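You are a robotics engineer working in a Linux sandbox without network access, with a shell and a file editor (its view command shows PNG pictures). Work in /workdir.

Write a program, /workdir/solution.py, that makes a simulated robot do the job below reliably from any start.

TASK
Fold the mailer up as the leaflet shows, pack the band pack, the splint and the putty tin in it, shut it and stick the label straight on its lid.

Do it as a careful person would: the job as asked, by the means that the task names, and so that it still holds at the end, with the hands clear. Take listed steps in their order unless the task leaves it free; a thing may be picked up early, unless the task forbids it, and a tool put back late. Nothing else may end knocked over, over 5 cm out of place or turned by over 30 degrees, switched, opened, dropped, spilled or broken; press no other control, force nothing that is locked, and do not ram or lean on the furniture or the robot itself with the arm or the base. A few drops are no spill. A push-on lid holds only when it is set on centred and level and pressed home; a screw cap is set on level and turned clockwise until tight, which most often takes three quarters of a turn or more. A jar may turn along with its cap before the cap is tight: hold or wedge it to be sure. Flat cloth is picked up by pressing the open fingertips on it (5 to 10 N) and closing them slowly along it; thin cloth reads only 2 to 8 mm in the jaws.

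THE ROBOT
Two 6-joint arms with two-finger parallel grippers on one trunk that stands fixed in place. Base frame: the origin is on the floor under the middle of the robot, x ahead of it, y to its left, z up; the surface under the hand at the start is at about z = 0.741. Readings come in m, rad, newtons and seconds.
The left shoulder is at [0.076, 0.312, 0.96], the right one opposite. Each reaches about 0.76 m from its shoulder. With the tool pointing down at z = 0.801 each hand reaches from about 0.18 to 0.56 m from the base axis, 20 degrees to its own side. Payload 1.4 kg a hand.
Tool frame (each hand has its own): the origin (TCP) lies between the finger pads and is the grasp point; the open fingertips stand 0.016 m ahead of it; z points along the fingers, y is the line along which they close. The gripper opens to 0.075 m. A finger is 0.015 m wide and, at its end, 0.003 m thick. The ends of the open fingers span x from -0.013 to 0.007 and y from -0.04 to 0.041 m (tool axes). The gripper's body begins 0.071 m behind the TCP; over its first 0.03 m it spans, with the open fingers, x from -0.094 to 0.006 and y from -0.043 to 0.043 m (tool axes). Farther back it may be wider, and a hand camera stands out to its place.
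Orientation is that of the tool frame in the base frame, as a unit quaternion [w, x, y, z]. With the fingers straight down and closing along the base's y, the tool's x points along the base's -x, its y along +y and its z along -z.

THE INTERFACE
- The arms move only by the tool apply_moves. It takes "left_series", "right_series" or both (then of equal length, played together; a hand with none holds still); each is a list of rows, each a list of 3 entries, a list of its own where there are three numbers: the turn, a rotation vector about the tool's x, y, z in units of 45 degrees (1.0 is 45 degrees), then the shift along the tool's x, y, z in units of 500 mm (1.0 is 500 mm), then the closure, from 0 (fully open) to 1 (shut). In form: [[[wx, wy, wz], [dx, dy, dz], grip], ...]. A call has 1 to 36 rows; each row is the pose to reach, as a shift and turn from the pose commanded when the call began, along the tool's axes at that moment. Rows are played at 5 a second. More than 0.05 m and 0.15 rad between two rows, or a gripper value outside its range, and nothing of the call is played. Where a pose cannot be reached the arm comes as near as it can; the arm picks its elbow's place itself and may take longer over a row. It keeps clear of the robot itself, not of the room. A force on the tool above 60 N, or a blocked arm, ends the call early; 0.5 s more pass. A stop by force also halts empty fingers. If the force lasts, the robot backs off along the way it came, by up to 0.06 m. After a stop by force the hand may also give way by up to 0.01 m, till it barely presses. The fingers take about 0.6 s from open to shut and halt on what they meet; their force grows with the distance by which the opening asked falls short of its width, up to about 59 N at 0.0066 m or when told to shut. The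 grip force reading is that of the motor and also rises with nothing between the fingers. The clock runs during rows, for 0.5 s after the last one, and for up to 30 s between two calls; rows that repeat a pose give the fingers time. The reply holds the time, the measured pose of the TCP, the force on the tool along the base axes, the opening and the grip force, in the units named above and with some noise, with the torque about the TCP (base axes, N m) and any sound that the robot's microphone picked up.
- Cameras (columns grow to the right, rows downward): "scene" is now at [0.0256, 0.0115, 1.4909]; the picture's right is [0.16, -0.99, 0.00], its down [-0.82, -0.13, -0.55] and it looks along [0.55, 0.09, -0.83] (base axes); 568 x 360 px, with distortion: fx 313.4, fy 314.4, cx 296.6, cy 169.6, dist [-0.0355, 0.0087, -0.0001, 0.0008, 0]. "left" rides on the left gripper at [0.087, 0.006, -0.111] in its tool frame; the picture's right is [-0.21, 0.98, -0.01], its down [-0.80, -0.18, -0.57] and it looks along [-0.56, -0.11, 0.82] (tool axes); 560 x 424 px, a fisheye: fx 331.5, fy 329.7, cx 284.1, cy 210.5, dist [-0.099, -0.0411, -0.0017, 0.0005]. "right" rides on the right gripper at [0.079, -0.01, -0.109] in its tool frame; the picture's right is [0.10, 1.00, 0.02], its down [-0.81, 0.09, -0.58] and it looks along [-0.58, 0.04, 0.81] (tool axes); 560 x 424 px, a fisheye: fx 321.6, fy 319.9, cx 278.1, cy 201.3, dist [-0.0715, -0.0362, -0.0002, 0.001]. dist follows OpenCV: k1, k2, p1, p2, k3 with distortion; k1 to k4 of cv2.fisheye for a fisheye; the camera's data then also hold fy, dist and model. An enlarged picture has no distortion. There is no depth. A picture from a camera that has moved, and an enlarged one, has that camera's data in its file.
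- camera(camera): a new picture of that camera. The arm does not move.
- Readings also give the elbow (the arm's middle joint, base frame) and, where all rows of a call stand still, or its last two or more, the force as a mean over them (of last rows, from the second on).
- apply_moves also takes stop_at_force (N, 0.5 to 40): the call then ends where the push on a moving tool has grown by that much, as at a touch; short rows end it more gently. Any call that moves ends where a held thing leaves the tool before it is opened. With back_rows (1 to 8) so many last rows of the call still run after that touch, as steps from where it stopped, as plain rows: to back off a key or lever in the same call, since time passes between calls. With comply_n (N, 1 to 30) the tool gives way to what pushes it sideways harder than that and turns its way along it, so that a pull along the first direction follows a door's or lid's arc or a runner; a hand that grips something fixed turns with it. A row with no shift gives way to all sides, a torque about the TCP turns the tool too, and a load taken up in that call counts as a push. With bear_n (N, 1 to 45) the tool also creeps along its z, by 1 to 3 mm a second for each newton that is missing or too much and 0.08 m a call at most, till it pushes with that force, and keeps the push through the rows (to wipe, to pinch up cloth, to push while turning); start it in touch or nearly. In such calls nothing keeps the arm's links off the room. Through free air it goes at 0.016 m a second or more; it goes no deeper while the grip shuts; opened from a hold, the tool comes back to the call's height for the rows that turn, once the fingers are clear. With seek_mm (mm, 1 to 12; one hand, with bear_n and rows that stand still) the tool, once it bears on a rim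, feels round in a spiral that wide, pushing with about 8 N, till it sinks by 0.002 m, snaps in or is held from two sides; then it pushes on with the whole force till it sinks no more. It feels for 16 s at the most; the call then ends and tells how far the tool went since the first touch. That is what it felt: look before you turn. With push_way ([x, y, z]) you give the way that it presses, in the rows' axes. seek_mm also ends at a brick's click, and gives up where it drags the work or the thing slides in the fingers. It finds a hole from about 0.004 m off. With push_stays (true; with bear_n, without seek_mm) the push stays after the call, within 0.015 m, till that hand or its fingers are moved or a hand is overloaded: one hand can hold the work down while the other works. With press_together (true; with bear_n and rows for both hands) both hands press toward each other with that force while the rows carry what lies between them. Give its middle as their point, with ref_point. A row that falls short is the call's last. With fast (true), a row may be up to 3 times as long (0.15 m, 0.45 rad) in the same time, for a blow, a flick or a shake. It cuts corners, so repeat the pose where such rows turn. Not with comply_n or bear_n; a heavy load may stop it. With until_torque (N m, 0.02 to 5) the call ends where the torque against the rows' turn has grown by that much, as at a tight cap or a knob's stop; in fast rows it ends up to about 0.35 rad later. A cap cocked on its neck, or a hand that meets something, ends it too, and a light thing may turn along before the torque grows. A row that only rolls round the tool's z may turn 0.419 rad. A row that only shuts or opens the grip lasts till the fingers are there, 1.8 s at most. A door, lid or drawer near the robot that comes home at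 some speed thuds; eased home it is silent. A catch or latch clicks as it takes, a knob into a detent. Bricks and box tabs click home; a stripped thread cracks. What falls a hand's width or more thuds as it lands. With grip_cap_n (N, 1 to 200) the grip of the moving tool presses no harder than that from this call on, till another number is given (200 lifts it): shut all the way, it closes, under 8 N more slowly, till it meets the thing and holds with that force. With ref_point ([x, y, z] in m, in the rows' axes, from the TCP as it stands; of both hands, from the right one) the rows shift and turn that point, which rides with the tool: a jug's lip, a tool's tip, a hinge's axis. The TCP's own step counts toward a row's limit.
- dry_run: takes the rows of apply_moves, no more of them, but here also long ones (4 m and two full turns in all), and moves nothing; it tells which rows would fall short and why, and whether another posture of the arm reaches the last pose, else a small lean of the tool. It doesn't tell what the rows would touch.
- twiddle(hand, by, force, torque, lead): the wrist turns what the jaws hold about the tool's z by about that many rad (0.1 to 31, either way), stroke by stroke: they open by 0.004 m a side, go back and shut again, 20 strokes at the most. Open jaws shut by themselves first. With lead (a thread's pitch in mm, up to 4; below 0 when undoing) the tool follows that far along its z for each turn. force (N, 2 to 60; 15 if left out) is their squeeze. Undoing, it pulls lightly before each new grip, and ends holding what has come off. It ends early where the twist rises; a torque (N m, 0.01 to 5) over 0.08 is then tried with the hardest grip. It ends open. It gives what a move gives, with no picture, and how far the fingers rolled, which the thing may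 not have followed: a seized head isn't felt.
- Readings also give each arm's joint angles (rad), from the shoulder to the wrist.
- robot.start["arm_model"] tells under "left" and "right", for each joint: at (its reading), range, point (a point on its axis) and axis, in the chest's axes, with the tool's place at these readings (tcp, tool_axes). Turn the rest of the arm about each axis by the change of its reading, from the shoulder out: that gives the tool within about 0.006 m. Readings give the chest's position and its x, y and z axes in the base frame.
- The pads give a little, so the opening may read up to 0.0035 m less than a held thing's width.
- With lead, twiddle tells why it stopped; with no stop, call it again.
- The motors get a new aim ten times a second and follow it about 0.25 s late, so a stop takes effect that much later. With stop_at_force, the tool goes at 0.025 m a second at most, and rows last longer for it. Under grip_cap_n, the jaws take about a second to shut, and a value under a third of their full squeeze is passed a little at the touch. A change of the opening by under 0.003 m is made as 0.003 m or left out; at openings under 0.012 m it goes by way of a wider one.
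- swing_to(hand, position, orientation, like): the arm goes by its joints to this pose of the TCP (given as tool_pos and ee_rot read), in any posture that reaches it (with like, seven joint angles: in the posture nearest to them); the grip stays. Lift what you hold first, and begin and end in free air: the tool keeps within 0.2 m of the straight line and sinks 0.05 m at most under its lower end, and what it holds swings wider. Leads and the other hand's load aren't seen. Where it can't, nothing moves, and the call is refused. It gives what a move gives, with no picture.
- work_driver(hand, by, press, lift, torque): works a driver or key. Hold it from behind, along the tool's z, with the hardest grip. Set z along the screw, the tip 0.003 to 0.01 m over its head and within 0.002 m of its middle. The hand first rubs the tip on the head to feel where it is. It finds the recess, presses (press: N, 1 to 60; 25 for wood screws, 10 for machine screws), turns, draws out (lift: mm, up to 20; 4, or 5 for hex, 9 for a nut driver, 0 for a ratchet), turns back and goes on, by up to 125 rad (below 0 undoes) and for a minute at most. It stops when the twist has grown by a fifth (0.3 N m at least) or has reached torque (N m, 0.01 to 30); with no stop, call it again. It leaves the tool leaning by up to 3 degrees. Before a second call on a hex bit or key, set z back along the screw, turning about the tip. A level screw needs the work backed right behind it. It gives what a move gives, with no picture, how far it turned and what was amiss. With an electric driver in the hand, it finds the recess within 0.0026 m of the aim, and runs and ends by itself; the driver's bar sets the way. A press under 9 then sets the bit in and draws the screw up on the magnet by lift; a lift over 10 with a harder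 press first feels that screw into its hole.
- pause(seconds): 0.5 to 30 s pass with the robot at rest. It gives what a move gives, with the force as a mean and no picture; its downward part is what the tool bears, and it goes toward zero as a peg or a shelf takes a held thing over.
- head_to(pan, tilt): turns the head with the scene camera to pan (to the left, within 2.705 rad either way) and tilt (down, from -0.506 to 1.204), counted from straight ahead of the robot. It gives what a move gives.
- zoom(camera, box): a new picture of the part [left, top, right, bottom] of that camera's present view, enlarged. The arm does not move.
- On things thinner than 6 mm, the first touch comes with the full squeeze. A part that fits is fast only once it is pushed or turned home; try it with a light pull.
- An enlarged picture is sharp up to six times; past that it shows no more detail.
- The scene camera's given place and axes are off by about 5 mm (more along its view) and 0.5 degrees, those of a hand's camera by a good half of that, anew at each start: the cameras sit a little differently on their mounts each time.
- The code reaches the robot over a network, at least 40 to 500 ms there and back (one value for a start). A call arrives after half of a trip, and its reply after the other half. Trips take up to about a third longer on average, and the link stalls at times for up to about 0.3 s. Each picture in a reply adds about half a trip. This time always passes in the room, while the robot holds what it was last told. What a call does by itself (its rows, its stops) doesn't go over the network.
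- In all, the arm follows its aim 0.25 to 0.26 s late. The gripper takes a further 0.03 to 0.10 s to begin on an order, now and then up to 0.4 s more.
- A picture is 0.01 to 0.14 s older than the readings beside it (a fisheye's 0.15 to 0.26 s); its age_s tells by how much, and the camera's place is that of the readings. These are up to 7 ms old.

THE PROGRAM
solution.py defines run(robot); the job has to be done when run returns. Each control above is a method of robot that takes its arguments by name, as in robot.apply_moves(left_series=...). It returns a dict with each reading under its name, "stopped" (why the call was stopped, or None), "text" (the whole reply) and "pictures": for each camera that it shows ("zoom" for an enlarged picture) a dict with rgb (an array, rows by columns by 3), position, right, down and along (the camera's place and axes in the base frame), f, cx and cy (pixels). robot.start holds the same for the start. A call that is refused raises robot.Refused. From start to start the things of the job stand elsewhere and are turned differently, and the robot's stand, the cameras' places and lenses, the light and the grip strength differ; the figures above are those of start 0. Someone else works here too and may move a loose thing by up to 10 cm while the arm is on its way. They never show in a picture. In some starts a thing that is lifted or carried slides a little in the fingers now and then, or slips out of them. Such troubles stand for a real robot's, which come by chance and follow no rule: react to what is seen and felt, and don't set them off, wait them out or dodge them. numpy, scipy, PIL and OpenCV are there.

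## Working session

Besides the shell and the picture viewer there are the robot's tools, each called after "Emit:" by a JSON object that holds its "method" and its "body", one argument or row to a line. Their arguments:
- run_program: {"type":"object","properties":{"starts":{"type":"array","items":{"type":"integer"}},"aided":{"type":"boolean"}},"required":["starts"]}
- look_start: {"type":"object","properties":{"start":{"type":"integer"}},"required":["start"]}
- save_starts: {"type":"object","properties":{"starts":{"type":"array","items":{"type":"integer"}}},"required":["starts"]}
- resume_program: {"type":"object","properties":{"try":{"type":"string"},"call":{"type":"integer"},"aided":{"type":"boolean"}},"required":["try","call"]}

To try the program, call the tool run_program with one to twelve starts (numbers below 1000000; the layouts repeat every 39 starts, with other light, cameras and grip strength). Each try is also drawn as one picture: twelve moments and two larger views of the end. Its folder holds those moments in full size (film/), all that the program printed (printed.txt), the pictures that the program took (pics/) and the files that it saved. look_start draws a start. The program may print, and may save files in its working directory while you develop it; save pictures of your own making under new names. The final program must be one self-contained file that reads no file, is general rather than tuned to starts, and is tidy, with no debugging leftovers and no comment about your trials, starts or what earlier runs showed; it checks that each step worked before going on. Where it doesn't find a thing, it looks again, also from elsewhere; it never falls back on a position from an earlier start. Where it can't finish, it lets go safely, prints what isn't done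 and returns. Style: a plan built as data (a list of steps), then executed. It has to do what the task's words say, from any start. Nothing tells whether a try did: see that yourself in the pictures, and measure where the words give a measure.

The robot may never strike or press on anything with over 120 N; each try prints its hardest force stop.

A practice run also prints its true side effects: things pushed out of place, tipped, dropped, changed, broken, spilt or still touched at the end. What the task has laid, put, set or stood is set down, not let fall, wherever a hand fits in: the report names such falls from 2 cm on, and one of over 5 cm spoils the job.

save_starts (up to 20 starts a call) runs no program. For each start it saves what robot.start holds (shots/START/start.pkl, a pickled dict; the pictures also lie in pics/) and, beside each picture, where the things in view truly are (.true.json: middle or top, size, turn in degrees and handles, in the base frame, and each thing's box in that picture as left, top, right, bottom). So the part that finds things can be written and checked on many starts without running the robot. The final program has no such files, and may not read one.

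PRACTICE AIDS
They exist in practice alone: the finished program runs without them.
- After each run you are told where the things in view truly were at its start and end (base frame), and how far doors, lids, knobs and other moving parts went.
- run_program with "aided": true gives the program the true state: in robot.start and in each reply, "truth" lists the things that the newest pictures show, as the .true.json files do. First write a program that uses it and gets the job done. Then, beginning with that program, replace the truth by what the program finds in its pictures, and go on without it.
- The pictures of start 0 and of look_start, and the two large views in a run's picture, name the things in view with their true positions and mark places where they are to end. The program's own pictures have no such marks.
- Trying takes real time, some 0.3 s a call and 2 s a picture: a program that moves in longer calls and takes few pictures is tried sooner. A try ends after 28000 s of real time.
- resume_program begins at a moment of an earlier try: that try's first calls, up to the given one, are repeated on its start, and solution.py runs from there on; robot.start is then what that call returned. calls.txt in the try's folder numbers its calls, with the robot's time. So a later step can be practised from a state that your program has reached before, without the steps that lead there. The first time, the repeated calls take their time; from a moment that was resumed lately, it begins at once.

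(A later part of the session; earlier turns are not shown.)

```bash
cd /workdir && cat src/survey.py src/look.py
```

```text
# ---------------------------------------------------------------- seeing the other things

@dataclass
class Item:
    place: np.ndarray  # under its middle, x along its long side
    size: np.ndarray


# About how large the things are (mm); the range of their print's hue (degrees, see hues) and its least strength;
# and the range where it shows much stronger than that.
ITEMS = {"band pack": ((81, 48, 18.5), (105, 143, 0.5), (94, 143)),
         "splint": ((71, 42, 18), (30, 78, 0.68), (30, 88)),
         "putty tin": ((52, 52, 19), (-25, 42, 0.6), (-30, 60))}
TIN = "putty tin"
LABEL = np.array([110, 92, 0]) * MM
FEEDER = np.array([124, 148, 75]) * MM
FEEDER_FOOT = pose(None, (0, 0.025, -FEEDER[2]))

CELL = 4 * MM
GRID = np.stack(np.meshgrid(np.arange(0, 1.1, CELL), np.arange(-0.8, 0.8, CELL), [0], indexing="ij"), -1)[:, :, 0]


def cells(points):
    index = np.clip(((points - GRID[0, 0])[..., :2] / CELL).round().astype(int), 0, np.array(GRID.shape[:2]) - 1)
    return index[..., 0], index[..., 1]


def distances(*clouds):
    """For each cell of the table, how far it is from the nearest of some points, seen from above."""
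    free = np.ones(GRID.shape[:2], np.uint8)
    for cloud in clouds:
        free[cells(cloud)] = 0
    return np.minimum(cv2.distanceTransform(free, cv2.DIST_L2, 5), 1000) * CELL


def box_points(T, size, step=0.02):
    """Points on the sides and top of a box that stands on the origin of T."""
    grid = np.stack(np.meshgrid(*[np.linspace(-0.5, 0.5, 2 + int(s / step)) for s in size]), -1).reshape(-1, 3)
    grid = grid[(np.abs(grid).max(1) == 0.5) & (grid[:, 2] > -0.5)]
    return apply(T, (grid + [0, 0, 0.5]) * size)


def rim_of(size, round_=False):
    """Points round a rectangle or an ellipse, and the outward direction at each."""
    corners = rot(np.outer(np.arange(24) * 15 * DEG, EZ)) @ EX if round_ else [(-1, -1, 0), (1, -1, 0), (1, 1, 0), (-1, 1, 0)]
    points, ways = along_outline(np.array(corners) / 2, 0.06)
    return points * size, np.cross(ways, EZ)


def hues(rgb):
    """Red over green, green over blue and brightness, as logarithms."""
    return np.log(rgb + 6) @ np.array([(1, 0, 1 / 3), (-1, 1, 1 / 3), (0, -1, 1 / 3)], np.float32)


def ground_hue(hue):
    """The commonest of the warm and fairly bright hues, which is the table's."""
    seen = hue[::3, ::3].reshape(-1, 3)
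    warm = (seen[:, 0] + seen[:, 1] > 0.1) & (seen[:, 2] > np.percentile(seen[:, 2], 30))
    return np.median(seen[warm] if warm.any() else seen, 0)


def table_hue(view, height):
    return ground_hue(hues(sample(view.rgb, view.project(GRID[90:170, 90:310] + height * EZ))))


def print_of(name, hue):
    """Where a picture has the colour of a thing's print. In a pale picture, a weaker colour will do."""
    _, (low, high, least), (lowest, highest) = ITEMS[name]
    angle = np.arctan2(hue[..., 1], hue[..., 0]) / DEG
    excess = np.hypot(hue[..., 0], hue[..., 1]) - min(least, math.hypot(*ground_hue(hue)[:2]) + 0.27)
    return (angle > low) & (angle < high) & (excess > 0) | (angle > lowest) & (angle < highest) & (excess > 0.38)


def near_edge(view, height, table, inland):
    """The table's near edge, as x at y = 0 and its slope, given a point that lies on the table."""
    ys, xs, slopes = np.linspace(-0.55, 0.55, 90), np.arange(0.14, 0.45, 0.003), np.arange(-0.3, 0.3, 0.01)
    scores = []
    for slope in slopes:
        off = hues(sample(view.rgb, view.project(np.stack(np.broadcast_arrays(xs[:, None] + slope * ys, ys, height), -1)))) - table
        before, beyond, farther = off[:-10], off[4:-6], off[10:]
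        on_table = (np.linalg.norm(beyond / (0.14, 0.14, 0.8), axis=2) < 1) & (np.linalg.norm(beyond - farther, axis=2) < 0.12)
        possible = xs[2:-8] < max(0.23, inland @ (1, -slope, 0))
        scores.append(np.mean(on_table * np.minimum(np.linalg.norm(beyond - before, axis=2), 0.2), 1) * (0.1 + xs[2:-8]) * possible)
    k, j = np.unravel_index(np.argmax(scores), np.shape(scores))
    return xs[j + 2], slopes[k]


def standing_things(view, height, known):
    """Points of the leaflet, which leans back from the near side of whatever else is on the far part of the table."""
    hidden = np.zeros(view.rgb.shape[:2], np.uint8)
    for cloud in known:
        outline = cv2.convexHull(view.project(np.vstack([cloud, cloud * (1, 1, 0) + height * EZ])).astype(np.int32))
        cv2.polylines(cv2.fillConvexPoly(hidden, outline, 1), [outline], True, 1, 9)
    off = hues(view.rgb) - table_hue(view, height)
    lines = cv2.morphologyEx(off[..., 2].astype(np.float32), cv2.MORPH_GRADIENT, np.ones((3, 3))) > 0.17
    strange = ((np.hypot(off[..., 0], off[..., 1]) > 0.15) | (off[..., 2] > 0.45) | lines) & (hidden == 0)
    mask = sample(closed(strange, 11).astype(np.uint8), view.project(GRID + height * EZ))
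    mask = cv2.morphologyEx(mask * (GRID[..., 0] > 0.5) * (np.abs(GRID[..., 1]) < 0.55), cv2.MORPH_OPEN, np.ones((7, 7)))
    mask = np.any([part for part in blobs(mask, 1200) if part[-40:].any()] or [0 * mask], 0)
    columns = np.flatnonzero(mask.any(0))[::4]
    feet = GRID[minimum_filter1d(mask.argmax(0)[columns], 5), columns]
    return (feet[feet[:, 0] < 0.88, None] + height * EZ + np.outer(np.arange(0.01, 0.33, 0.03), (0.33, 0, 1))).reshape(-1, 3)


def best_rectangle(view, gain, middle, reach, size, yaws, cell=2 * MM):
    """The level rectangle near a point that covers most gain, and its mean gain."""
    offsets = np.arange(-reach, reach + cell / 2, cell)
    points = middle + np.stack(np.meshgrid(offsets, offsets, [0], indexing="ij"), -1)[:, :, 0]
    pixels, half = view.project(points), int(0.55 * math.hypot(*size[:2]) / cell) + 3
    flat, patch = sample(gain, pixels) * view.inside(pixels), points[:2 * half + 1, :2 * half + 1] - points[half, half]
    found = []
    for yaw in np.array(yaws) * DEG:
        out = np.max(np.abs(patch @ rot(EZ * yaw))[..., :2] - size[:2] / 2, -1)
        inner, ring = out < 0, (out > cell) & (out < cell + 0.006)
        gains = cv2.filter2D(flat, -1, (inner / inner.sum() - 0.5 * ring / ring.sum()).astype(np.float32))
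        found.append((gains.max(), level(*points.reshape(-1, 3)[gains.argmax()], yaw)))
    return max(found, key=lambda entry: entry[0])[::-1]


def spot_item(view, name, height):
    """About where a thing may lie. The tin is coloured all over; the cartons are white with a stripe."""
    points = view.on_plane(np.moveaxis(np.indices(view.size), 0, -1).swapaxes(0, 1), height + 0.015)
    near_by = (np.hypot(points[..., 0], points[..., 1]) < 0.95) & (points[..., 0] > 0.15) & (np.abs(points[..., 1]) < 0.65)
    for part in blobs(closed(print_of(name, hues(view.rgb)) & near_by, 5), 8):
        spot = points[part].mean(0)
        pixel = math.dist(spot, view.pose[:3, 3]) / view.focal[0]
        width = 2 * pixel * cv2.distanceTransform(binary_fill_holes(part).astype(np.uint8), cv2.DIST_L2, 5).max()
        if 6e-5 < part.sum() * pixel ** 2 < 5e-3 and (width > 0.034) == (name == TIN):
            apart, white = np.linalg.norm(points - spot, axis=2), view.rgb.min(-1) + 6
            on, around = white[part | (apart < 0.035)], white[part | (np.abs(apart - 0.08) < 0.02)]
            if name == TIN or np.percentile(on, 93) > 1.1 * np.percentile(around, 75):
                yield spot


def fit_item(view, name, about_at, height, table):
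    """A thing's place and size from a close view, on whichever face it lies; or None."""
    hue = hues(view.rgb)
    off, own = hue - table, print_of(name, hue)
    marked = np.hypot(np.hypot(off[..., 0], off[..., 1]) / 0.24, np.maximum(off[..., 2] - 0.08, 0) / 0.3)
    marked = np.minimum(marked, 1) * (greenness(view.rgb) < 0.12 * view.rgb[..., 0]) * (own | (off[..., 2] > -0.9))
    marked[np.any([print_of(other, hue) for other in ITEMS if other != name], 0) & ~own] = 0
    if name == TIN:
        marked = binary_fill_holes(own)
    marked = cv2.GaussianBlur(cv2.morphologyEx(marked.astype(np.float32), cv2.MORPH_CLOSE, np.ones((9, 9))), (0, 0), 1.2)
    usual, found = np.array(ITEMS[name][0]) * MM, []
    for order, liking in (((0, 1, 2), 0.25), ((0, 2, 1), 0), ((1, 2, 0), -0.1))[:1 if name == TIN else 3]:
        size = usual[list(order)]
        top, gain = best_rectangle(view, marked + np.float32(0.3) * own, np.append(about_at[:2], height + 0.7 * size[2]),
                                   0.07, size, range(0, 180, 6))
        found.append((gain + liking, size, top))
    _, size, top = max(found, key=lambda entry: entry[0])
    round_ = size[0] == size[1]
    points, outward = rim_of(size, round_)
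    turned_away = np.sum(outward * (apply(inverse(top), view.pose[:3, 3]) - points), 1) < 0
    points[:, 2] = size[2] * np.where(turned_away, 1, 0.6 * round_)
    x, agree = fit_outline(view, 40 * marked, lambda x: apply(level(x[0], x[1], height, x[2]), x[3] * np.array([points, points + MM * outward])),
                           np.array([*top[:2, 3], yaw_of(top), 1]), np.array([0.01, 0.01, 0.1, 0.05]), (14, 9, 6, 4))
    return Item(level(x[0], x[1], height, x[2]), x[3] * size) if agree.mean() > 0.35 else None


def whiteness(view, table):
    return np.clip((hues(cv2.dilate(view.rgb, np.ones((3, 3))))[..., 2] - table[2] + 0.6) / 1.0, 0, 1).astype(np.float32)


def spot_label(view, height, table):
    """About where the white label lies on its dark feeder, or None."""
    gain = whiteness(view, table) + 0.6 * tealness(view.rgb)
    place, gain = best_rectangle(view, gain, np.array([0.55, 0, height + FEEDER[2]]), 0.55, LABEL + 0.006, range(-180, 0, 8), 5 * MM)
    return place if gain > 0.5 else None


def fit_label(view, guess):
    """The label's pose from a close view, or None."""
    points, outward = rim_of(LABEL)
    light = cv2.morphologyEx(view.rgb.min(-1), cv2.MORPH_CLOSE, np.ones((11, 11)))
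    x, agree = fit_outline(view, light, lambda x: apply(level(*x), [points, points + MM * outward]),
                           np.array([*guess[:3, 3], yaw_of(guess)]), np.array([0.01, 0.01, 0.0003, 0.1]), (24, 14, 8, 4, 3))
    return level(*x) if agree.mean() > 0.55 else None


# ---------------------------------------------------------------- looking

HEAD_POSES = ((0.05, 1.0), (0.5, 0.9), (-0.45, 0.9))


class Eyes:
    """The head camera, with what is known of the error in its given pose."""

    def __init__(self, rig):
        self.rig, self.correction, self.head, self.whole = rig, np.eye(4), None, None

    def corrected(self, reply, camera):
        view = View(reply["pictures"][camera])
        view.pose = view.given @ self.correction
        return view

    def turn(self, head):
        if head != self.head:
            self.head = head
            self.rig.note(self.rig.robot.head_to(pan=head[0], tilt=head[1]))
            self.rig.wait()
            self.overview()

    def overview(self):
        self.whole = self.corrected(self.rig.robot.camera(camera="scene"), "scene")
        return self.whole

    def close_up(self, point, half_width, half_height):
        """An enlarged view that shows so many metres round a point."""
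        whole = self.whole
        half = np.minimum(whole.focal * (half_width, half_height) / apply(inverse(whole.pose), point)[2], whole.size / 2 - 1)
        middle = np.clip(whole.project(point), half, whole.size - half)
        box = [int(v) for v in (*(middle - half), *(middle + half))]
        return self.corrected(self.rig.robot.zoom(camera="scene", box=box), "zoom")

    def search(self, what, find):
        """Calls find() with the head turned this way and that till it gives something."""
        for head in HEAD_POSES:
            self.turn(head)
            with contextlib.suppress(Trouble):
                if (found := find()) is not None:
                    return found
        raise Trouble(f"the {what} is not to be seen")


def find_blank(bench):
    """Finds the flat blank, and by its known shape the table's height and the head camera's tilt."""
    eyes = bench.eyes

    def find():
        eyes.correction = np.eye(4)
        fit = MailerFit(eyes.overview(), bench.mailer[2, 3])
        guess = fit.unpack(fit.locate(fit.state(bench.mailer, bench.angles), range(0, 360, 10)))[0]
        view = eyes.close_up(apply(guess, HUB), 0.33, 0.26)
        x, agree = fit_outline(view, greenness(view.rgb),
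                               lambda x: apply(about(view.given[:3, 3], (-x[4], -x[5], 0)) @ level(*x[:4]), BLANK_OUTLINE),
                               np.array([*guess[:3, 3], yaw_of(guess), 0, 0]), np.array([0.02, 0.02, 0.015, 0.05, 0.01, 0.01]),
                               (14, 8, 5, 3, 2))
        return (x, view) if agree[apply(level(*x[:4]), BLANK_OUTLINE[0])[:, 0] > IN_SIGHT].mean() > 0.7 else None

    x, view = eyes.search("mailer", find)
    bench.mailer = level(*x[:4])
    eyes.correction = inverse(view.given) @ about(view.given[:3, 3], (x[4], x[5], 0)) @ view.given
    eyes.whole.pose = eyes.whole.given @ eyes.correction
    bench.table_hue = table_hue(eyes.whole, x[2])
    bench.edge = near_edge(eyes.whole, x[2], bench.table_hue, x[:3])


def find_mailer(bench):
    """Measures the mailer's place and creases."""
    eyes, height, boxed = bench.eyes, bench.mailer[2, 3], "right side" in bench.achieved
    middle, half = ((0, 0.025, 0.09), (0.25, 0.18)) if boxed else (HUB, (0.33, 0.26))
    guesses = [bench.seen] + [bench.angles] * (bench.angles != bench.seen)

    def find():
        mailer = bench.mailer
        for turns in ((-30, -15, 0, 15, 30), range(-60, 61 if boxed else 300, 15)):
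            fit = MailerFit(eyes.close_up(apply(mailer, middle), *half), height, bench.locked_creases(), bench.seen["lid"] > 80)
            mailer, angles, cover = fit.track(mailer, guesses, turns)
            if boxed and angles["lid"] > LOWERED:
                lid = lid_angle(fit.view, mailer)
                angles = {**bench.angles, "lid": lid, "tuck": 100 if lid > 60 else 72}
            if cover > 0.86:
                return mailer, angles
            whole = MailerFit(eyes.overview(), height)
            mailer = whole.unpack(whole.locate(whole.state(mailer, bench.seen), [0]))[0]
        return (mailer, angles) if cover > 0.75 else None

    mailer, bench.seen = eyes.search("mailer", find)
    bench.shift(mailer)
    bench.angles = dict(bench.seen)


def item_near(bench, name, spot):
    """Measures a thing if it shows in a close view of a spot; else gives None."""
    height = bench.mailer[2, 3]
    for _ in range(2):
        view = bench.eyes.close_up(spot, 0.13, 0.1)
        spot = next(spot_item(view, name, height), None)
        if spot is None:
            break
        if view.inside(view.project(spot), 100):
            on_card = panel_at(apply(inverse(bench.mailer), spot)) == 0
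            if item := fit_item(view, name, spot, height + CARD * on_card, bench.table_hue):
                bench.put(name, item)
            return item
    return None


def find_item(bench, name):
    eyes, height = bench.eyes, bench.mailer[2, 3]

    def spots():
        if name in bench.items:
            yield bench.items[name].place[:3, 3]
        yield from spot_item(eyes.overview(), name, height)
        for y in (0.33, -0.33):
            yield from spot_item(eyes.close_up(np.array([0.45, y, height]), 0.37, 0.3), name, height)

    eyes.search(name, lambda: next(filter(None, (item_near(bench, name, spot) for spot in spots())), None))


def glance_at_items(bench):
    for name in loose_items(bench):
        with contextlib.suppress(Trouble):
            find_item(bench, name)


def hand_view(bench, hand):
    bench.rig.wait()
    arm, view = bench.arms[hand], View(bench.rig.robot.camera(camera=hand)["pictures"][hand])
    view.pose = arm.at @ arm.camera_mount()
    return view


def has_moved(bench, hand, name):
    """Whether the camera of a hand above a thing shows its print only somewhere else, which is then noted."""
    item = bench.items[name]
    offsets = [apply(inverse(item.place), spot) * (1, 1, 0) for spot in spot_item(hand_view(bench, hand), name, item.place[2, 3])]
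    if not offsets or any(np.all(np.abs(offset) < item.size / 2 + 8 * MM) for offset in offsets):
        return False
    bench.put(name, replace(item, place=item.place @ pose(None, min(offsets, key=np.linalg.norm))))
    return True


def find_label(bench):
    def find():
        guess = spot_label(bench.eyes.overview(), bench.mailer[2, 3], bench.table_hue)
        return None if guess is None else fit_label(bench.eyes.close_up(guess[:3, 3], 0.12, 0.1), guess)

    bench.label = bench.eyes.search("label", find)
    bench.things["feeder"] = box_points(bench.label @ FEEDER_FOOT, FEEDER)
    bench.things["glue"] = box_points(bench.label @ pose(None, (0, -0.04, -0.03)), np.array([0.15, 0.05, 0.045]))


def survey(bench, attempt):
    """Finds all that is on the table."""
    bench.step_back()
    find_blank(bench)
    find_label(bench)
    for name in ITEMS:
        find_item(bench, name)
    bench.eyes.turn(HEAD_POSES[0])
    bench.things["leaflet"] = standing_things(bench.eyes.whole, bench.mailer[2, 3],
                                              [*bench.things.values(), *(apply(bench.mailer, panel[3]) for panel in PANELS.values())])
    bench.achieved.add("survey")


def viewpoints(bench, hand, count):
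    """Tool poses, as unlike as can be, from which a hand's camera sees the flat blank."""
    looks = TURNS @ bench.arms[hand].mount[:3, 2]
    turns, looks = TURNS[looks[:, 2] < -0.65], looks[looks[:, 2] < -0.65]
    T = pose(turns, apply(bench.mailer, HUB / 2) + 0.12 * looks / looks[:, 2:] + bench.random.normal(0, 0.025, looks.shape) * (1, 1, 0.5))
    q, reach = solve_arm(hand, T)
    usable = (reach > 0.12) & (T[:, 2, 2] < -0.45) & (bench.room(hand).clearance(T, 0) > 0.035)
    if usable.sum() < count:
        raise Trouble(f"the {hand} hand cannot get over the blank")
    T, q = T[usable], q[usable]
    chosen = [np.argmin(np.linalg.norm(q - solve_arm(hand, PARKED[hand])[0], axis=1))]
    while len(chosen) < count:
        chosen.append(np.argmax(np.linalg.norm(q[:, None] - q[chosen], axis=2).min(1)))
    return T[chosen[:1] + sorted(chosen[1:], key=lambda k: q[k, 5])]


def camera_over_blank(view, mailer):
    """The true pose of a hand's camera that sees the flat blank, or None."""
    teal, red, outline = tealness(view.rgb), view.rgb[..., 0], apply(mailer, BLANK_OUTLINE)
    table = greenness(view.rgb) < -0.1 * red - 3
    if table.mean() < 0.02:
        return None
    fingers = cv2.erode(((teal < 0.3) & (red < 0.5 * np.median(red[table]))).astype(np.uint8), np.ones((5, 5)))
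    hidden = np.where(cv2.dilate(fingers, np.ones((11, 11))) > 0, np.float32(np.nan), np.float32(0))
    flanks, teal = outline[0] + np.multiply.outer((-7, 7), outline[1] - outline[0]), teal + hidden
    turns = np.stack(np.meshgrid(*[np.linspace(-8, 8, 9) * DEG] * 3), -1).reshape(-1, 3)
    view.pose = max(view.pose @ pose(rot(turns)), key=lambda T: np.nansum(-np.diff(sample(teal, view.project(flanks, T)), axis=0)))
    place, agreeing = fit_camera(view, greenness(view.rgb) + hidden, outline, (0.04, 0.015), (24, 16, 10, 6, 4, 3))
    return place if agreeing > 110 else None


def calibrate(bench, attempt, hand):
    """Learns how a hand's true pose differs from the read one, from its camera's views of the flat blank."""
    arm, mailer, seen = bench.arms[hand], bench.mailer, []

    def misses(x):
        q, cameras = (np.array(part) for part in zip(*seen))
        errors = Arm.USUAL + x * Arm.SPREAD
        off = inverse(cameras @ inverse(arm.camera_mount(errors))) @ arm.true_at(q, gravity_torques(hand, q), errors)
        return np.concatenate([off[:, :3, 3].ravel() / 0.0008, rotvec(off[:, :3, :3]).ravel() / 0.004, x])

    arm.errors = Arm.USUAL
    for T in viewpoints(bench, hand, 10):
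        bench.travel(hand, T, 0)
        if (camera := camera_over_blank(hand_view(bench, hand), mailer)) is not None:
            seen.append((solve_arm(hand, arm.read)[0], camera))
            fit = least_squares(misses, np.zeros(len(Arm.USUAL)), loss="soft_l1", f_scale=2)
            arm.errors = Arm.USUAL + fit.x * Arm.SPREAD
    bench.step_back()
    find_mailer(bench)
    if len(seen) >= 7 and np.percentile(np.abs(fit.fun), 85) < 2.5 + attempt and gap(mailer, bench.mailer)[0] < 2 * MM:
        bench.achieved.add(f"{hand} hand")
```

```bash
cd /workdir && cat src/slide.py src/label.py
```

```text
# ---------------------------------------------------------------- putting the mailer where the hands can work

@dataclass
class Stand:
    """Where the mailer should lie for a step. Spots are (x, y, radius) in its frame, in mm."""

    ahead: float = None  # of the robot; with none, the mailer stays where it is
    bare: tuple = ()  # spots where the fingers need the bare table
    hidden: tuple = ()  # spots where nothing to be packed should be left
    yaw: float = -90


def carried_along(bench, stop, frames):
    """The same stop with the mailer at each of these poses."""
    return [replace(stop, poses=step @ stop.poses, without=tuple(PANELS)[1:])
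            for step in inverse(bench.mailer) @ frames]


def within_reach(bench, frames):
    """Whether a hand could take the mailer's handle at these poses, with its wrist clear of the trunk."""
    found = np.zeros(frames.shape[:-2], bool)
    for hand in HANDS:
        for grasp in by_handle(hand, handle_of(bench), bench.angles, 68).poses[1:18:3]:
            T = frames @ grasp
            found |= (solve_arm(hand, T)[1] > 0.1) & (apply(T, (-0.045, 0, -0.2))[..., 0] > 0.21)
    return found


def plan_dragging(bench, frames):
    """A stroke that takes the mailer by its handle along a way, as far as one hand can go with it."""
    handle, counts = handle_of(bench), {min(len(frames), most) for most in (12, 9, 7, 5, 4, 3, 2)}
    good_ends = np.append(within_reach(bench, frames[:-1]), True)
    for count, opening in product(sorted(counts, key=lambda count: (good_ends[count - 1], count), reverse=True), (44, 68)):
        for hand in nearer_hands(frames[count // 2] @ pose(None, PANELS[handle][3].mean(0))):
            way = carried_along(bench, by_handle(hand, handle, bench.angles), frames[1:count])
            with contextlib.suppress(Trouble):
                return bench.plan(hand, pinching([by_handle(hand, handle, bench.angles, opening), *way]))
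    raise Trouble(f"no hand can draw the mailer by its {handle}")


def drag(bench, frames):
    stroke = plan_dragging(bench, frames)
    with bench.pinch(stroke) as rest:
        bench.play(rest)
        bench.home_in(stroke.hand, stroke.poses[-1], 3 * MM)
        bench.shift(frames[len(rest.stops)])


def outline_of(bench):
    places = folded(bench.angles)
    return np.vstack([apply(places[name], along_outline(panel[3], 0.03)[0]) for name, panel in PANELS.items()])


def from_fixtures(bench):
    return distances(bench.things["feeder"], bench.things["leaflet"])


def best_place(bench, stand, action, content):
    """The pose of the mailer nearest to a stand's at which an action can be planned; content favours the present one."""
    here = np.array([*bench.mailer[:2, 3], yaw_of(bench.mailer)])
    scales = np.array([0.025, 0.06, 8 * DEG])
    wanted = np.array([stand.ahead, 0.04, stand.yaw * DEG]) + scales * bench.whim[0] * (1.5, 1, 0.5)
    offsets = np.stack(np.meshgrid(np.arange(-3, 6, 0.25), np.arange(-2, 4.5, 0.25), np.arange(-3, 3.1, 0.5)), -1).reshape(-1, 3)
    offsets = np.vstack([wrap(here - wanted) / scales, offsets])
    x, y, yaw = (wanted + offsets * scales).T
    places = level(x, y, bench.mailer[2, 3], yaw)
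    far = from_fixtures(bench)
    spare = np.minimum(far[cells(apply(places, outline_of(bench)))].min(1) - 0.005,
                       bench.inland(apply(places, PANELS["floor"][3])).min(1))
    for spot in np.array(stand.bare) * MM:
        points = apply(places, spot * (1, 1, 0))
        spare = np.minimum.reduce([spare, far[cells(points)] - spot[2], bench.inland(points) - 0.012])
    costs = np.where((spare > 0.008) & (x > 0.305), np.sum(offsets ** 2, 1) + np.maximum(0, 0.022 - spare) / 0.002, np.inf)
    costs[0] = np.sum(offsets[0] ** 2) if spare[0] > 0 else np.inf
    ranks = np.sqrt(costs)
    ranks[0] -= content
    for _ in range(30):
        k = np.argmin(ranks)
        if np.isfinite(ranks[k]) and bench.rehearse(action, places[k]):
            return places[k] if k else bench.mailer
        ranks[np.linalg.norm(offsets - offsets[k], axis=1) < 0.9] = np.inf
    raise Trouble("there is no place for the mailer where the hands have room")


def frames_through(bench, stations, counts):
    """Poses of the mailer along stations (x and y of its hub, its yaw), with so many steps between each two."""
    legs = [stations[..., k, None, :] + np.diff(stations, axis=-2)[..., k, None, :] * np.arange(1, count + 1)[:, None] / count
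            for k, count in enumerate(counts) if count]
    x, y, yaw = np.moveaxis(np.concatenate([stations[..., :1, :], *legs], -2), -1, 0)
    return level(x, y, bench.mailer[2, 3], yaw) @ pose(None, -HUB)


def cells_swept(bench, frames):
    return cells(apply(frames.reshape(-1, 4, 4), outline_of(bench)).reshape(*frames.shape[:-2], -1, 3))


def way_to(bench, goal):
    """Poses that take the mailer to a goal on the table, clear of the fixtures and past few loose things."""
    start, end = (np.append(apply(T, HUB)[:2], yaw_of(T)) for T in (bench.mailer, goal))
    turn = wrap(end[2] - start[2])
    vias = [start[:2], end[:2], *GRID[75:145:7, 160:280:8, :2].reshape(-1, 2)]
    stations = np.array([[start, (*via, start[2] + a * turn), (*via, start[2] + b * turn), (*end[:2], start[2] + turn)]
                         for via in vias for a, b in ((1, 1), (0, 1), (0.5, 0.5), (0, 0))])
    legs = np.linalg.norm(np.diff(stations, axis=1) * (1, 1, 0.17), axis=2)
    counts = 6, 10, 6
    frames = frames_through(bench, stations, counts)
    swept = cells_swept(bench, frames)
    steps = np.repeat(legs / counts, counts, 1)
    lag = np.clip(start[2] - np.unwrap(yaw_of(frames)), -8 * DEG, 8 * DEG)  # the card trails a turn of its handle
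    pivot = PANELS[handle_of(bench)][3].mean(0)
    trailing = frames @ level(*pivot, lag) @ pose(None, -pivot)
    crowding = np.interp(from_fixtures(bench), (0.008, 0.016, 0.035), (8, 1, 0))
    crowded = crowding[swept].sum(2) + 0.5 * crowding[cells_swept(bench, trailing)].sum(2)
    costs = np.sum(steps * (1 + crowded[:, 1:]), 1) + 0.01 * (legs > 0).sum(1)
    costs += 20 * np.maximum(0, 0.09 - bench.inland(stations).min(1))
    costs += 4 * (1 - within_reach(bench, frames[:, 1::2]).mean(1))
    costs += sum(0.1 * (distances(bench.things[name])[swept].min((1, 2)) < 0.012) for name in loose_items(bench))
    k = np.argmin(costs)
    return frames_through(bench, stations[k], np.ceil(legs[k] / 0.04 - 0.01).astype(int))


def spot_points(place, spots, scale=1.0):
    rings = np.vstack([share * rim_of((2, 2, 0), True)[0][::4] for share in (0.3, 0.65, 1)])
    return [apply(place, ((x, y, 0) + scale * radius * rings) * MM) for x, y, radius in spots]


def hindering(bench, action):
    """The fewest loose things without which an action can be planned."""
    loose = loose_items(bench)
    choices = (names for count in range(len(loose) + 1) for names in combinations(loose, count))
    return next((names for names in choices if bench.rehearse(action, bench.mailer, set(loose) - set(names))), ())


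def bring_to(bench, attempt, stand, action):
    """Moves the mailer to the best place for an action, after taking loose things out of its way."""
    if bench.angles != bench.seen:
        find_mailer(bench)
    for round_ in range(14):
        glance_at_items(bench)
        goal = best_place(bench, stand, action, 1.2 + 0.1 * round_) if stand.ahead and bench.angles["lid"] < LOWERED else bench.mailer
        frames = [goal] if goal is bench.mailer else way_to(bench, goal)
        needed = spot_points(frames[-1], stand.bare, 0.6 + 0.25 * attempt) + spot_points(frames[-1], stand.hidden)
        if len(frames) > 1:
            needed += [apply(blend(A, B, np.array([0.5, 1])), outline_of(bench)).reshape(-1, 3) for A, B in zip(frames, frames[1:])]
        from_needed, from_card = distances(*needed), distances(apply(bench.mailer, outline_of(bench)))
        in_the_way = [name for name in loose_items(bench) if from_needed[cells(bench.things[name])].min()
                      < min(0.012, from_card[cells(bench.things[name])].min())]
        if len(frames) == 1:
            in_the_way += hindering(bench, action)
        if not in_the_way and len(frames) == 1:
            return
        with bench.trying("make room"):
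            if in_the_way:
                set_aside(bench, min(in_the_way, key=lambda name: bench.items[name].place[0, 3]), frames[-1], needed)
            else:
                drag(bench, frames)
        find_mailer(bench)


# ---------------------------------------------------------------- the label
# Its frame: origin in its middle, x along its long side, y from the edge that overhangs the feeder to the far one.

LABEL_SEAT = pose(None, LID_TOP + 18 * MM * EX)  # as the leaflet shows it


def corner_grasp(frame, point, slope, rolls=(0,), opening=0, back=0, **more):
    """A stop with the fingers on both faces of the label's near right corner, which is at a point (mm) of a frame.

    Where the wrist needs it, the tool is a little steeper, or has another of the rolls than the first.
    """
    skews = np.arange(-52, 69, 8)
    flat = np.array([axes(z, s * np.cross(EZ, z)) for s in (1, -1) for z in rot(np.outer(skews, EZ) * DEG) @ EY])
    tilts = np.array(list(product((slope, slope + 7, slope + 14), rolls)))
    turns = np.vstack([rot(-EX * down * DEG) @ rot(EY * roll * DEG) @ flat for down, roll in tilts])
    poses = frame @ pose(turns, np.array(point) * MM - turns @ TIP) @ pose(None, -back * MM * EZ)
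    costs = np.add.outer(np.sum(((tilts - tilts[0]) / 12) ** 2, 1), np.tile((skews / 30) ** 2, 2)).ravel()
    return Stop(poses, costs, SHUT, closure=closure_for(opening), without=("feeder", "glue", "lid"),
                grasps=np.resize(np.arange(len(flat)), len(turns)), **more)


def label_peeling(frame):
    """Stops that take the label's overhanging corner and peel it off the feeder, its outer edge first."""
    return ([corner_grasp(frame, (42, -34, 0), 6, [0], *jaws) for jaws in ((30, 45), (30, 0), (0, 0))]
            + [corner_grasp(frame, (42, -33, high), 20, (roll, 0.6 * roll), force=pull * EZ, speed=0.02)
               for high, roll, pull in ((6, 0, 2.5), (8, -6, 4), (10, -12, 4))]
            + [corner_grasp(frame, (42, -30, 60), 20, (-8, -4, 0)), corner_grasp(frame, (42, -30, 100), 20)])


def label_laying():
    """Stops that lay the hanging label on the lid, its far edge first, and draw the fingers out from under it."""
    aim = LABEL_SEAT @ level(-6 * MM, -2.5 * MM, 0, 2 * DEG)  # held by a corner, it sags toward that side
    return [corner_grasp(aim, point, 32, (roll, roll / 2, 0), opening, speed=0.03, swing=90) for point, roll, opening in (
        ((42, -11, 85), 16, 0), ((42, -11, 57), 16, 0), ((42, -23, 42), 10, 0), ((42, -29, 27), 5, 0),
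        ((42, -32, 11), 0, 0), ((42, -28, 17), 0, 14), ((62, -48, 29), 0, 14), ((98, -72, 32), 0, 14))]


def label_pressing():
    """Stops that press the label on, spot by spot, with the shut fingertips."""
    spots = [(x, y) for row, y in enumerate((28, 0, -26)) for x in (-34, 0, 32)[::1 if row % 2 else -1]]
    return [touch(LABEL_SEAT[:3, 3] / MM + (x, y, high), EZ, near(2, (-0.3, 0.2, -1), 35), force=-press * EZ,
                  angles=SHUT, without=("lid",)) for x, y in spots for high, press in ((16, 0), (1, 0), (0, 7), (0, 7), (16, 0))]


def plan_labelling(bench):
    peeling = label_peeling(inverse(bench.mailer) @ bench.label)
    stroke = bench.plan("right", peeling + label_laying())
    return stroke[:len(peeling)], stroke[len(peeling):], bench.plan("right", label_pressing())


def twist_free(bench, pull, is_free):
    """Plays a stop that pulls against the label's glue, with twists to and fro till that lets go."""
    for twist in (0, -7, 7, -12, 12):
        bench.play(replace(pull, poses=about(apply(pull.poses[0], TIP), EZ * twist * DEG) @ pull.poses))
        if is_free(bench.short_of(pull)):
            return
    raise Trouble("the label's glue does not let go")


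def peel_label(bench, stroke):
    """The hand springs up as the label comes off the feeder."""
    bench.play(bench.begin(stroke)[:1])
    bench.home_in("right", stroke.poses[1])
    bench.rig.grip("right", 1)
    bench.play(stroke[3:-3])
    pull = stroke[-3:-2]
    held, free = (apply(T, TIP) for T in (*pull.poses, *bench.pushed(pull)))
    twist_free(bench, pull, lambda lag: lag[2] < 0.5 * (held - free)[2])
    bench.play(stroke[-2:])


def lay_label(bench, laying, pressing):
    """The left hand keeps the lid down, and pins the label itself while the right hand comes off its glue."""
    beside, upon = [(-70, -20), (-70, 0)], [(-20, 10), (-26, 25), (-26, -10)]
    pin = partial(bench.hold, press=9, height=66)
    pin(beside, laying)
    bench.play(laying[:1])
    bench.home_in("right", laying.poses[0])
    bench.play(laying[1:-3])
    pin(upon + beside, laying[-4:])
    bench.rig.wait(1)
    bench.play(laying[-3:-2])
    bench.play(laying[-2:-1])
    twist_free(bench, laying[-1:], lambda lag: np.linalg.norm(lag) < 15 * MM)
    pin(beside, pressing)
    bench.play(bench.begin(pressing))
    bench.step_back()


def is_labelled(bench):
    """Whether the label lies straight on the lid, all of it."""
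    find_mailer(bench)
    top = apply(bench.mailer, LID_TOP)
    view = bench.eyes.close_up(top, 0.15, 0.1)
    yaws = yaw_of(bench.mailer) / DEG + np.arange(-30, 31, 3)
    label = fit_label(view, best_rectangle(view, whiteness(view, bench.table_hue), top, 0.1, LABEL, yaws)[0])
    if label is None:
        return False
    label = inverse(bench.mailer) @ label
    return abs(yaw_of(label)) < 8 * DEG and np.all(np.abs(apply(label, rim_of(LABEL)[0]))[:, :2] < (0.093, 0.063))


def stick_label(bench, attempt):
    if attempt and is_labelled(bench):
        bench.achieved.add("label")
        return
    feeder = bench.label
    find_label(bench)
    if gap(feeder, bench.label)[0] > 0.11:
        bench.label = feeder
        raise Trouble("the label is no longer on its feeder")
    peeling, laying, pressing = plan_labelling(bench)
    peel_label(bench, peeling)
    lay_label(bench, laying, pressing)
    if is_labelled(bench):
        bench.achieved.add("label")
```

```bash
cd /workdir && cp -r src old/src_pretidy && cat > tools/wrapl.py <<'E'
import tokenize,io,ast,glob,sys
LIM=120
def once(text,skip):
    lines=text.split('\n');toks=list(tokenize.generate_tokens(io.StringIO(text).readline))
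    stack=[];cands={}
    prev=None
    for t in toks:
        r,c=t.start
        if stack and prev and prev.end[0]==r and t.type not in(tokenize.NL,tokenize.COMMENT):
            kind=None
            if t.string=='for': kind=0
            elif prev.string==',' and prev.type==tokenize.OP and t.string not in ')]}' and not stack[-1][2]: kind=1
            elif t.string in('if','else','and','or'): kind=1.5
            elif t.string in('+','&','|','-') and lines[r-1][c-1]==' ' and lines[r-1][c+1]==' ': kind=2
            elif t.string in('@','*') and lines[r-1][c+1]==' ': kind=3
            if kind is not None: cands.setdefault(r,[]).append((len(stack),kind,c,stack[-1][1]))
        if t.string=='for' and stack: stack[-1][2]=True
        if t.type==tokenize.OP and t.string in '([{':
            rest=lines[r-1][c+1:].strip()
            stack.append([r,c+1 if rest else len(lines[r-1])-len(lines[r-1].lstrip())+4,False])
        if t.type==tokenize.OP and t.string in ')]}': stack.pop()
        prev=t
    for r,l in enumerate(lines,1):
        if len(l)>LIM and l not in skip:
            ok=[(d*10+k*2+abs(c-100)/60,c,ind) for d,k,c,ind in cands.get(r,[]) if len(l[:c].rstrip())<=LIM and ind+len(l)-c<=LIM and ind<=62]
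            opens=sum(map(l.count,'([{'))-sum(map(l.count,')]}'))
            if ok:
                _,c,ind=min(ok)
                tail=l[c:]
                if sum(map(tail.count,'([{'))<=sum(map(tail.count,')]}')):
                    lines[r-1:r]=[l[:c].rstrip(),' '*ind+tail];print('+',l[max(0,c-38):c].strip(),'⏎',tail[:30]);return '\n'.join(lines)
            skip.add(l)
    return None
skip=set()
for f in sorted(glob.glob('src/*.py')):
    t=open(f).read();a=ast.dump(ast.parse(t))
    while (n:=once(t,skip)) is not None: t=n
    assert a==ast.dump(ast.parse(t));open(f,'w').write(t)
E
python3 tools/wrapl.py; awk 'length>120{print FILENAME":"FNR":"$0}' src/*.py
```

```text
+ f opening > 44 else (45, 57, 69), 42, ⏎ max(42, angles[handle] + openi
+ ends, 90 + s * np.arange(75, 101, 5), ⏎ closure=closure_for(0 if tilt 
+ 14), (42, now, -26), (36, 25, -5, 5), ⏎ (30, 50, 0, 8),
+ Z, 70), near(0, EX, 45, True)), None, ⏎ turns, angles={wall: angle}, f
+ adius = np.interp(rolled, (100, 150), ⏎ (48, 26)), np.interp(raised + 
+ e_angles(hand, 90, 180), "back": 92}, ⏎ speed=0.05,
+ ithout=side_panels(hand) + ("tuck",), ⏎ force=(s * push, 0.15 * press,
+ 25))), (-6, ((120, 18), (120, 25))), ⏎ (-32, ((120, 18), (120, 25))))
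+ nt"], over + 5 * bool(attempt), lean) ⏎ for lean in LEANS))
+ * x, -96, angles, [angles["front"]], ⏎ 90 + SIDE[hand] * np.arange(0,
+ 9, 18, 1, 0), (82, 20, 30, 44, 0, 0), ⏎ (78, 12, 100, 70, 0, 0))
+ , without=("lid",)) for x, y in spots ⏎ for high, press in ((16, 0), (
+ apply(inverse(whole.pose), point)[2], ⏎ whole.size / 2 - 1)
+ , (-x[4], -x[5], 0)) @ level(*x[:4]), ⏎ BLANK_OUTLINE),
+ *guess[:3, 3], yaw_of(guess), 0, 0]), ⏎ np.array([0.02, 0.02, 0.015, 0
+ alf), height, bench.locked_creases(), ⏎ bench.seen["lid"] > 80)
+ nverse(item.place), spot) * (1, 1, 0) ⏎ for spot in spot_item(hand_vie
+ [*bench.things.values(), ⏎ *(apply(bench.mailer, panel[3]
+ UB / 2) + 0.12 * looks / looks[:, 2:] ⏎ + bench.random.normal(0, 0.025
+ e = max(view.pose @ pose(rot(turns)), ⏎ key=lambda T: np.nansum(-np.di
+ l, tool_radii) = arm_balls(self.hand, ⏎ solve_arm(self.hand, T)[0]), g
+ 0), (0, -half, 0), (-30, half, -50), ⏎ (-30, -half, -50)])
+ forward(self.hand, q)[0], tool * MM), ⏎ arm_balls(self.hand, q)[0][:, 
+ ne) * (42 / stop.swing) ** 2 + total, ⏎ np.inf)
+ ][1] if closure is None else closure) ⏎ for hand, (T, closure) in zip(
+ h, speed=0.03, without=tuple(ITEMS)), ⏎ gripping(name, places, loose, 
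+ MM + high * EZ, EZ, near(2, -EZ, 70), ⏎ without=(name,), speed=0.05)
+ width), 0, CARD), -s * 14 * DEG * EY) ⏎ @ turned(level(s * (0.078 - wi
+ GRID) < 0.07) | (GRID[..., 0] < 0.28) ⏎ | (np.abs(GRID[..., 1]) > 0.55
+ ng = view.project(apply(bench.mailer, ⏎ raised_points(bench.angles))),
+ s=((50, -86), (75, -86), (25, -86))), ⏎ crease("front"), 7, 6, OPEN),
+ Step(f"crease the {hand} side", ⏎ partial(crease_wall, wall=f"{h
+ d=hand), crease(f"{hand} outer"), 36, ⏎ 25, BY_THE_SIDE[hand]))],
+ ), partial(wing_flatness, hand=hand), ⏎ -7, -11, ASKEW[hand]),
+ s[f"{hand} wing"] for hand in HANDS), ⏎ 35, 25, TRAY),
+ crease(f"{hand} wing"), 81, 78, TRAY) ⏎ for hand in HANDS],
+ .poses @ pose(None, -back * MM * EZ), ⏎ costs=np.tile((skews / 30 - 1.
+ lear, 72)), stop(now, 40), stop(now)] ⏎ + [stop(angle) for angle in np
+ without=(flap, "lid"), ⏎ force=-push * np.interp(angle,
+ work_flaps(bench, ⏎ *(bench.plan(hand, flap_bendin
+ work_flap(bench, ⏎ bench.plan(hand, flap_nipping(
+ ([stop(lid, tuck, wider=16, high=35)] ⏎ + [stop(a, b, (min(4, (b - tuc
+ sk.astype(np.uint8), cv2.MORPH_CLOSE, ⏎ cv2.getStructuringElement(cv2.
+ d) * spread)[0]) - pixels) * across, ⏎ 1)
+ -45, 120)), ("back ear", (-30, 120)), ⏎ ("wing", (-8, 112)))}}
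+ lf.card) - 0.4, None, fx=0.5, fy=0.5, ⏎ interpolation=cv2.INTER_AREA)
+ .int16), dy.astype(np.int16), 18, 30, ⏎ L2gradient=True) > 0, np.arcta
+ ))).astype(np.uint8), cv2.DIST_L2, 3) ⏎ for k in range(16)])
+ 0]) * 8 / math.pi).astype(int) % 16, ⏎ rows, columns]
+ .06] + [give] * len(BENDS)), reaches, ⏎ lambda x: 0.3 * self.weights(x
+ ds[count - 1], count), reverse=True), ⏎ (44, 68)):
+ 4.5, 0.25), np.arange(-3, 3.1, 0.5)), ⏎ -1).reshape(-1, 3)
+ np.maximum(0, 0.022 - spare) / 0.002, ⏎ np.inf)
+ legs = [stations[..., k, None, :] ⏎ + np.diff(stations, axis=-2)[.
+ al = best_place(bench, stand, action, ⏎ 1.2 + 0.1 * round_) if stand.a
+ )), outline_of(bench)).reshape(-1, 3) ⏎ for A, B in zip(frames, frames
+ ot(np.outer(np.arange(24) * 15 * DEG, ⏎ EZ)) @ EX if round_ else [(-1,
+ s[:, None] + slope * ys, ys, height), ⏎ -1)))) - table
+ nalg.norm(beyond / (0.14, 0.14, 0.8), ⏎ axis=2) < 1) & (np.linalg.norm
+ rm(beyond - before, axis=2), 0.2), 1) ⏎ * (0.1 + xs[2:-8]) * possible)
+ RID[..., 1]) < 0.55), cv2.MORPH_OPEN, ⏎ np.ones((7, 7)))
+ eet[:, 0] < 0.88, None] + height * EZ ⏎ + np.outer(np.arange(0.01, 0.3
+ near_by = (np.hypot(points[..., 0], ⏎ points[..., 1]) < 0.95) & (poi
+ ), cv2.MORPH_CLOSE, np.ones((9, 9))), ⏎ (0, 0), 1.2)
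+ view, marked + np.float32(0.3) * own, ⏎ np.append(about_at[:2], height
+ pply(level(x[0], x[1], height, x[2]), ⏎ x[3] * np.array([points, point
+ )[..., 2] - table[2] + 0.6) / 1.0, 0, ⏎ 1).astype(np.float32)
+ t + FEEDER[2]]), 0.55, LABEL + 0.006, ⏎ range(-180, 0, 8), 5 * MM)
+ np.array([0.01, 0.01, 0.0003, 0.1]), ⏎ (24, 14, 8, 4, 3))
+ known = {name: self.angles[name] ⏎ for name in PANELS if flat(nam
+ oses[:, :3, :3] * self.whim, (1, 2))) ⏎ for stop in stops]
+ ight), EZ, like) for spot in spots]), ⏎ strokes, press, berth)
src/fold.py:105:    back: the creases on the way back, as the card follows the finger. length: of the crease; depth: of the finger, in mm.
src/fold.py:147:    """Stops that set shut fingertips across an ear's top edge and draw it down to the floor: its wall stands upright."""
src/fold.py:362:    """Nips the rolled wall flat, keeps it so with a light grip and presses on its ridge ever harder, till its tabs click."""
src/label.py:35:    return [corner_grasp(aim, point, 32, (roll, roll / 2, 0), opening, speed=0.03, swing=90) for point, roll, opening in (
src/motion.py:60:        self.arm, self.hand, self.load, self.table, self.points, self.other = arm, arm.hand, arm.load, table, points, other
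src/shut.py:106:    """Stops that roll the tuck over with one finger, nip it toward the lid and lower both till it is behind the front wall.
src/sight.py:260:    """A lowered lid has much the same outline at any angle. Its fold tells it: from behind, the first edge across the box."""
src/slide.py:62:    """The pose of the mailer nearest to a stand's at which an action can be planned; content favours the present one."""
src/work.py:54:        """Whether an action gets as far as its first move, with the mailer at a pose and only these loose things about."""
src/work.py:287:    bends: what the panel's own crease may be, the best first; ways: where the tool may point, in degrees from the blank's x.
```

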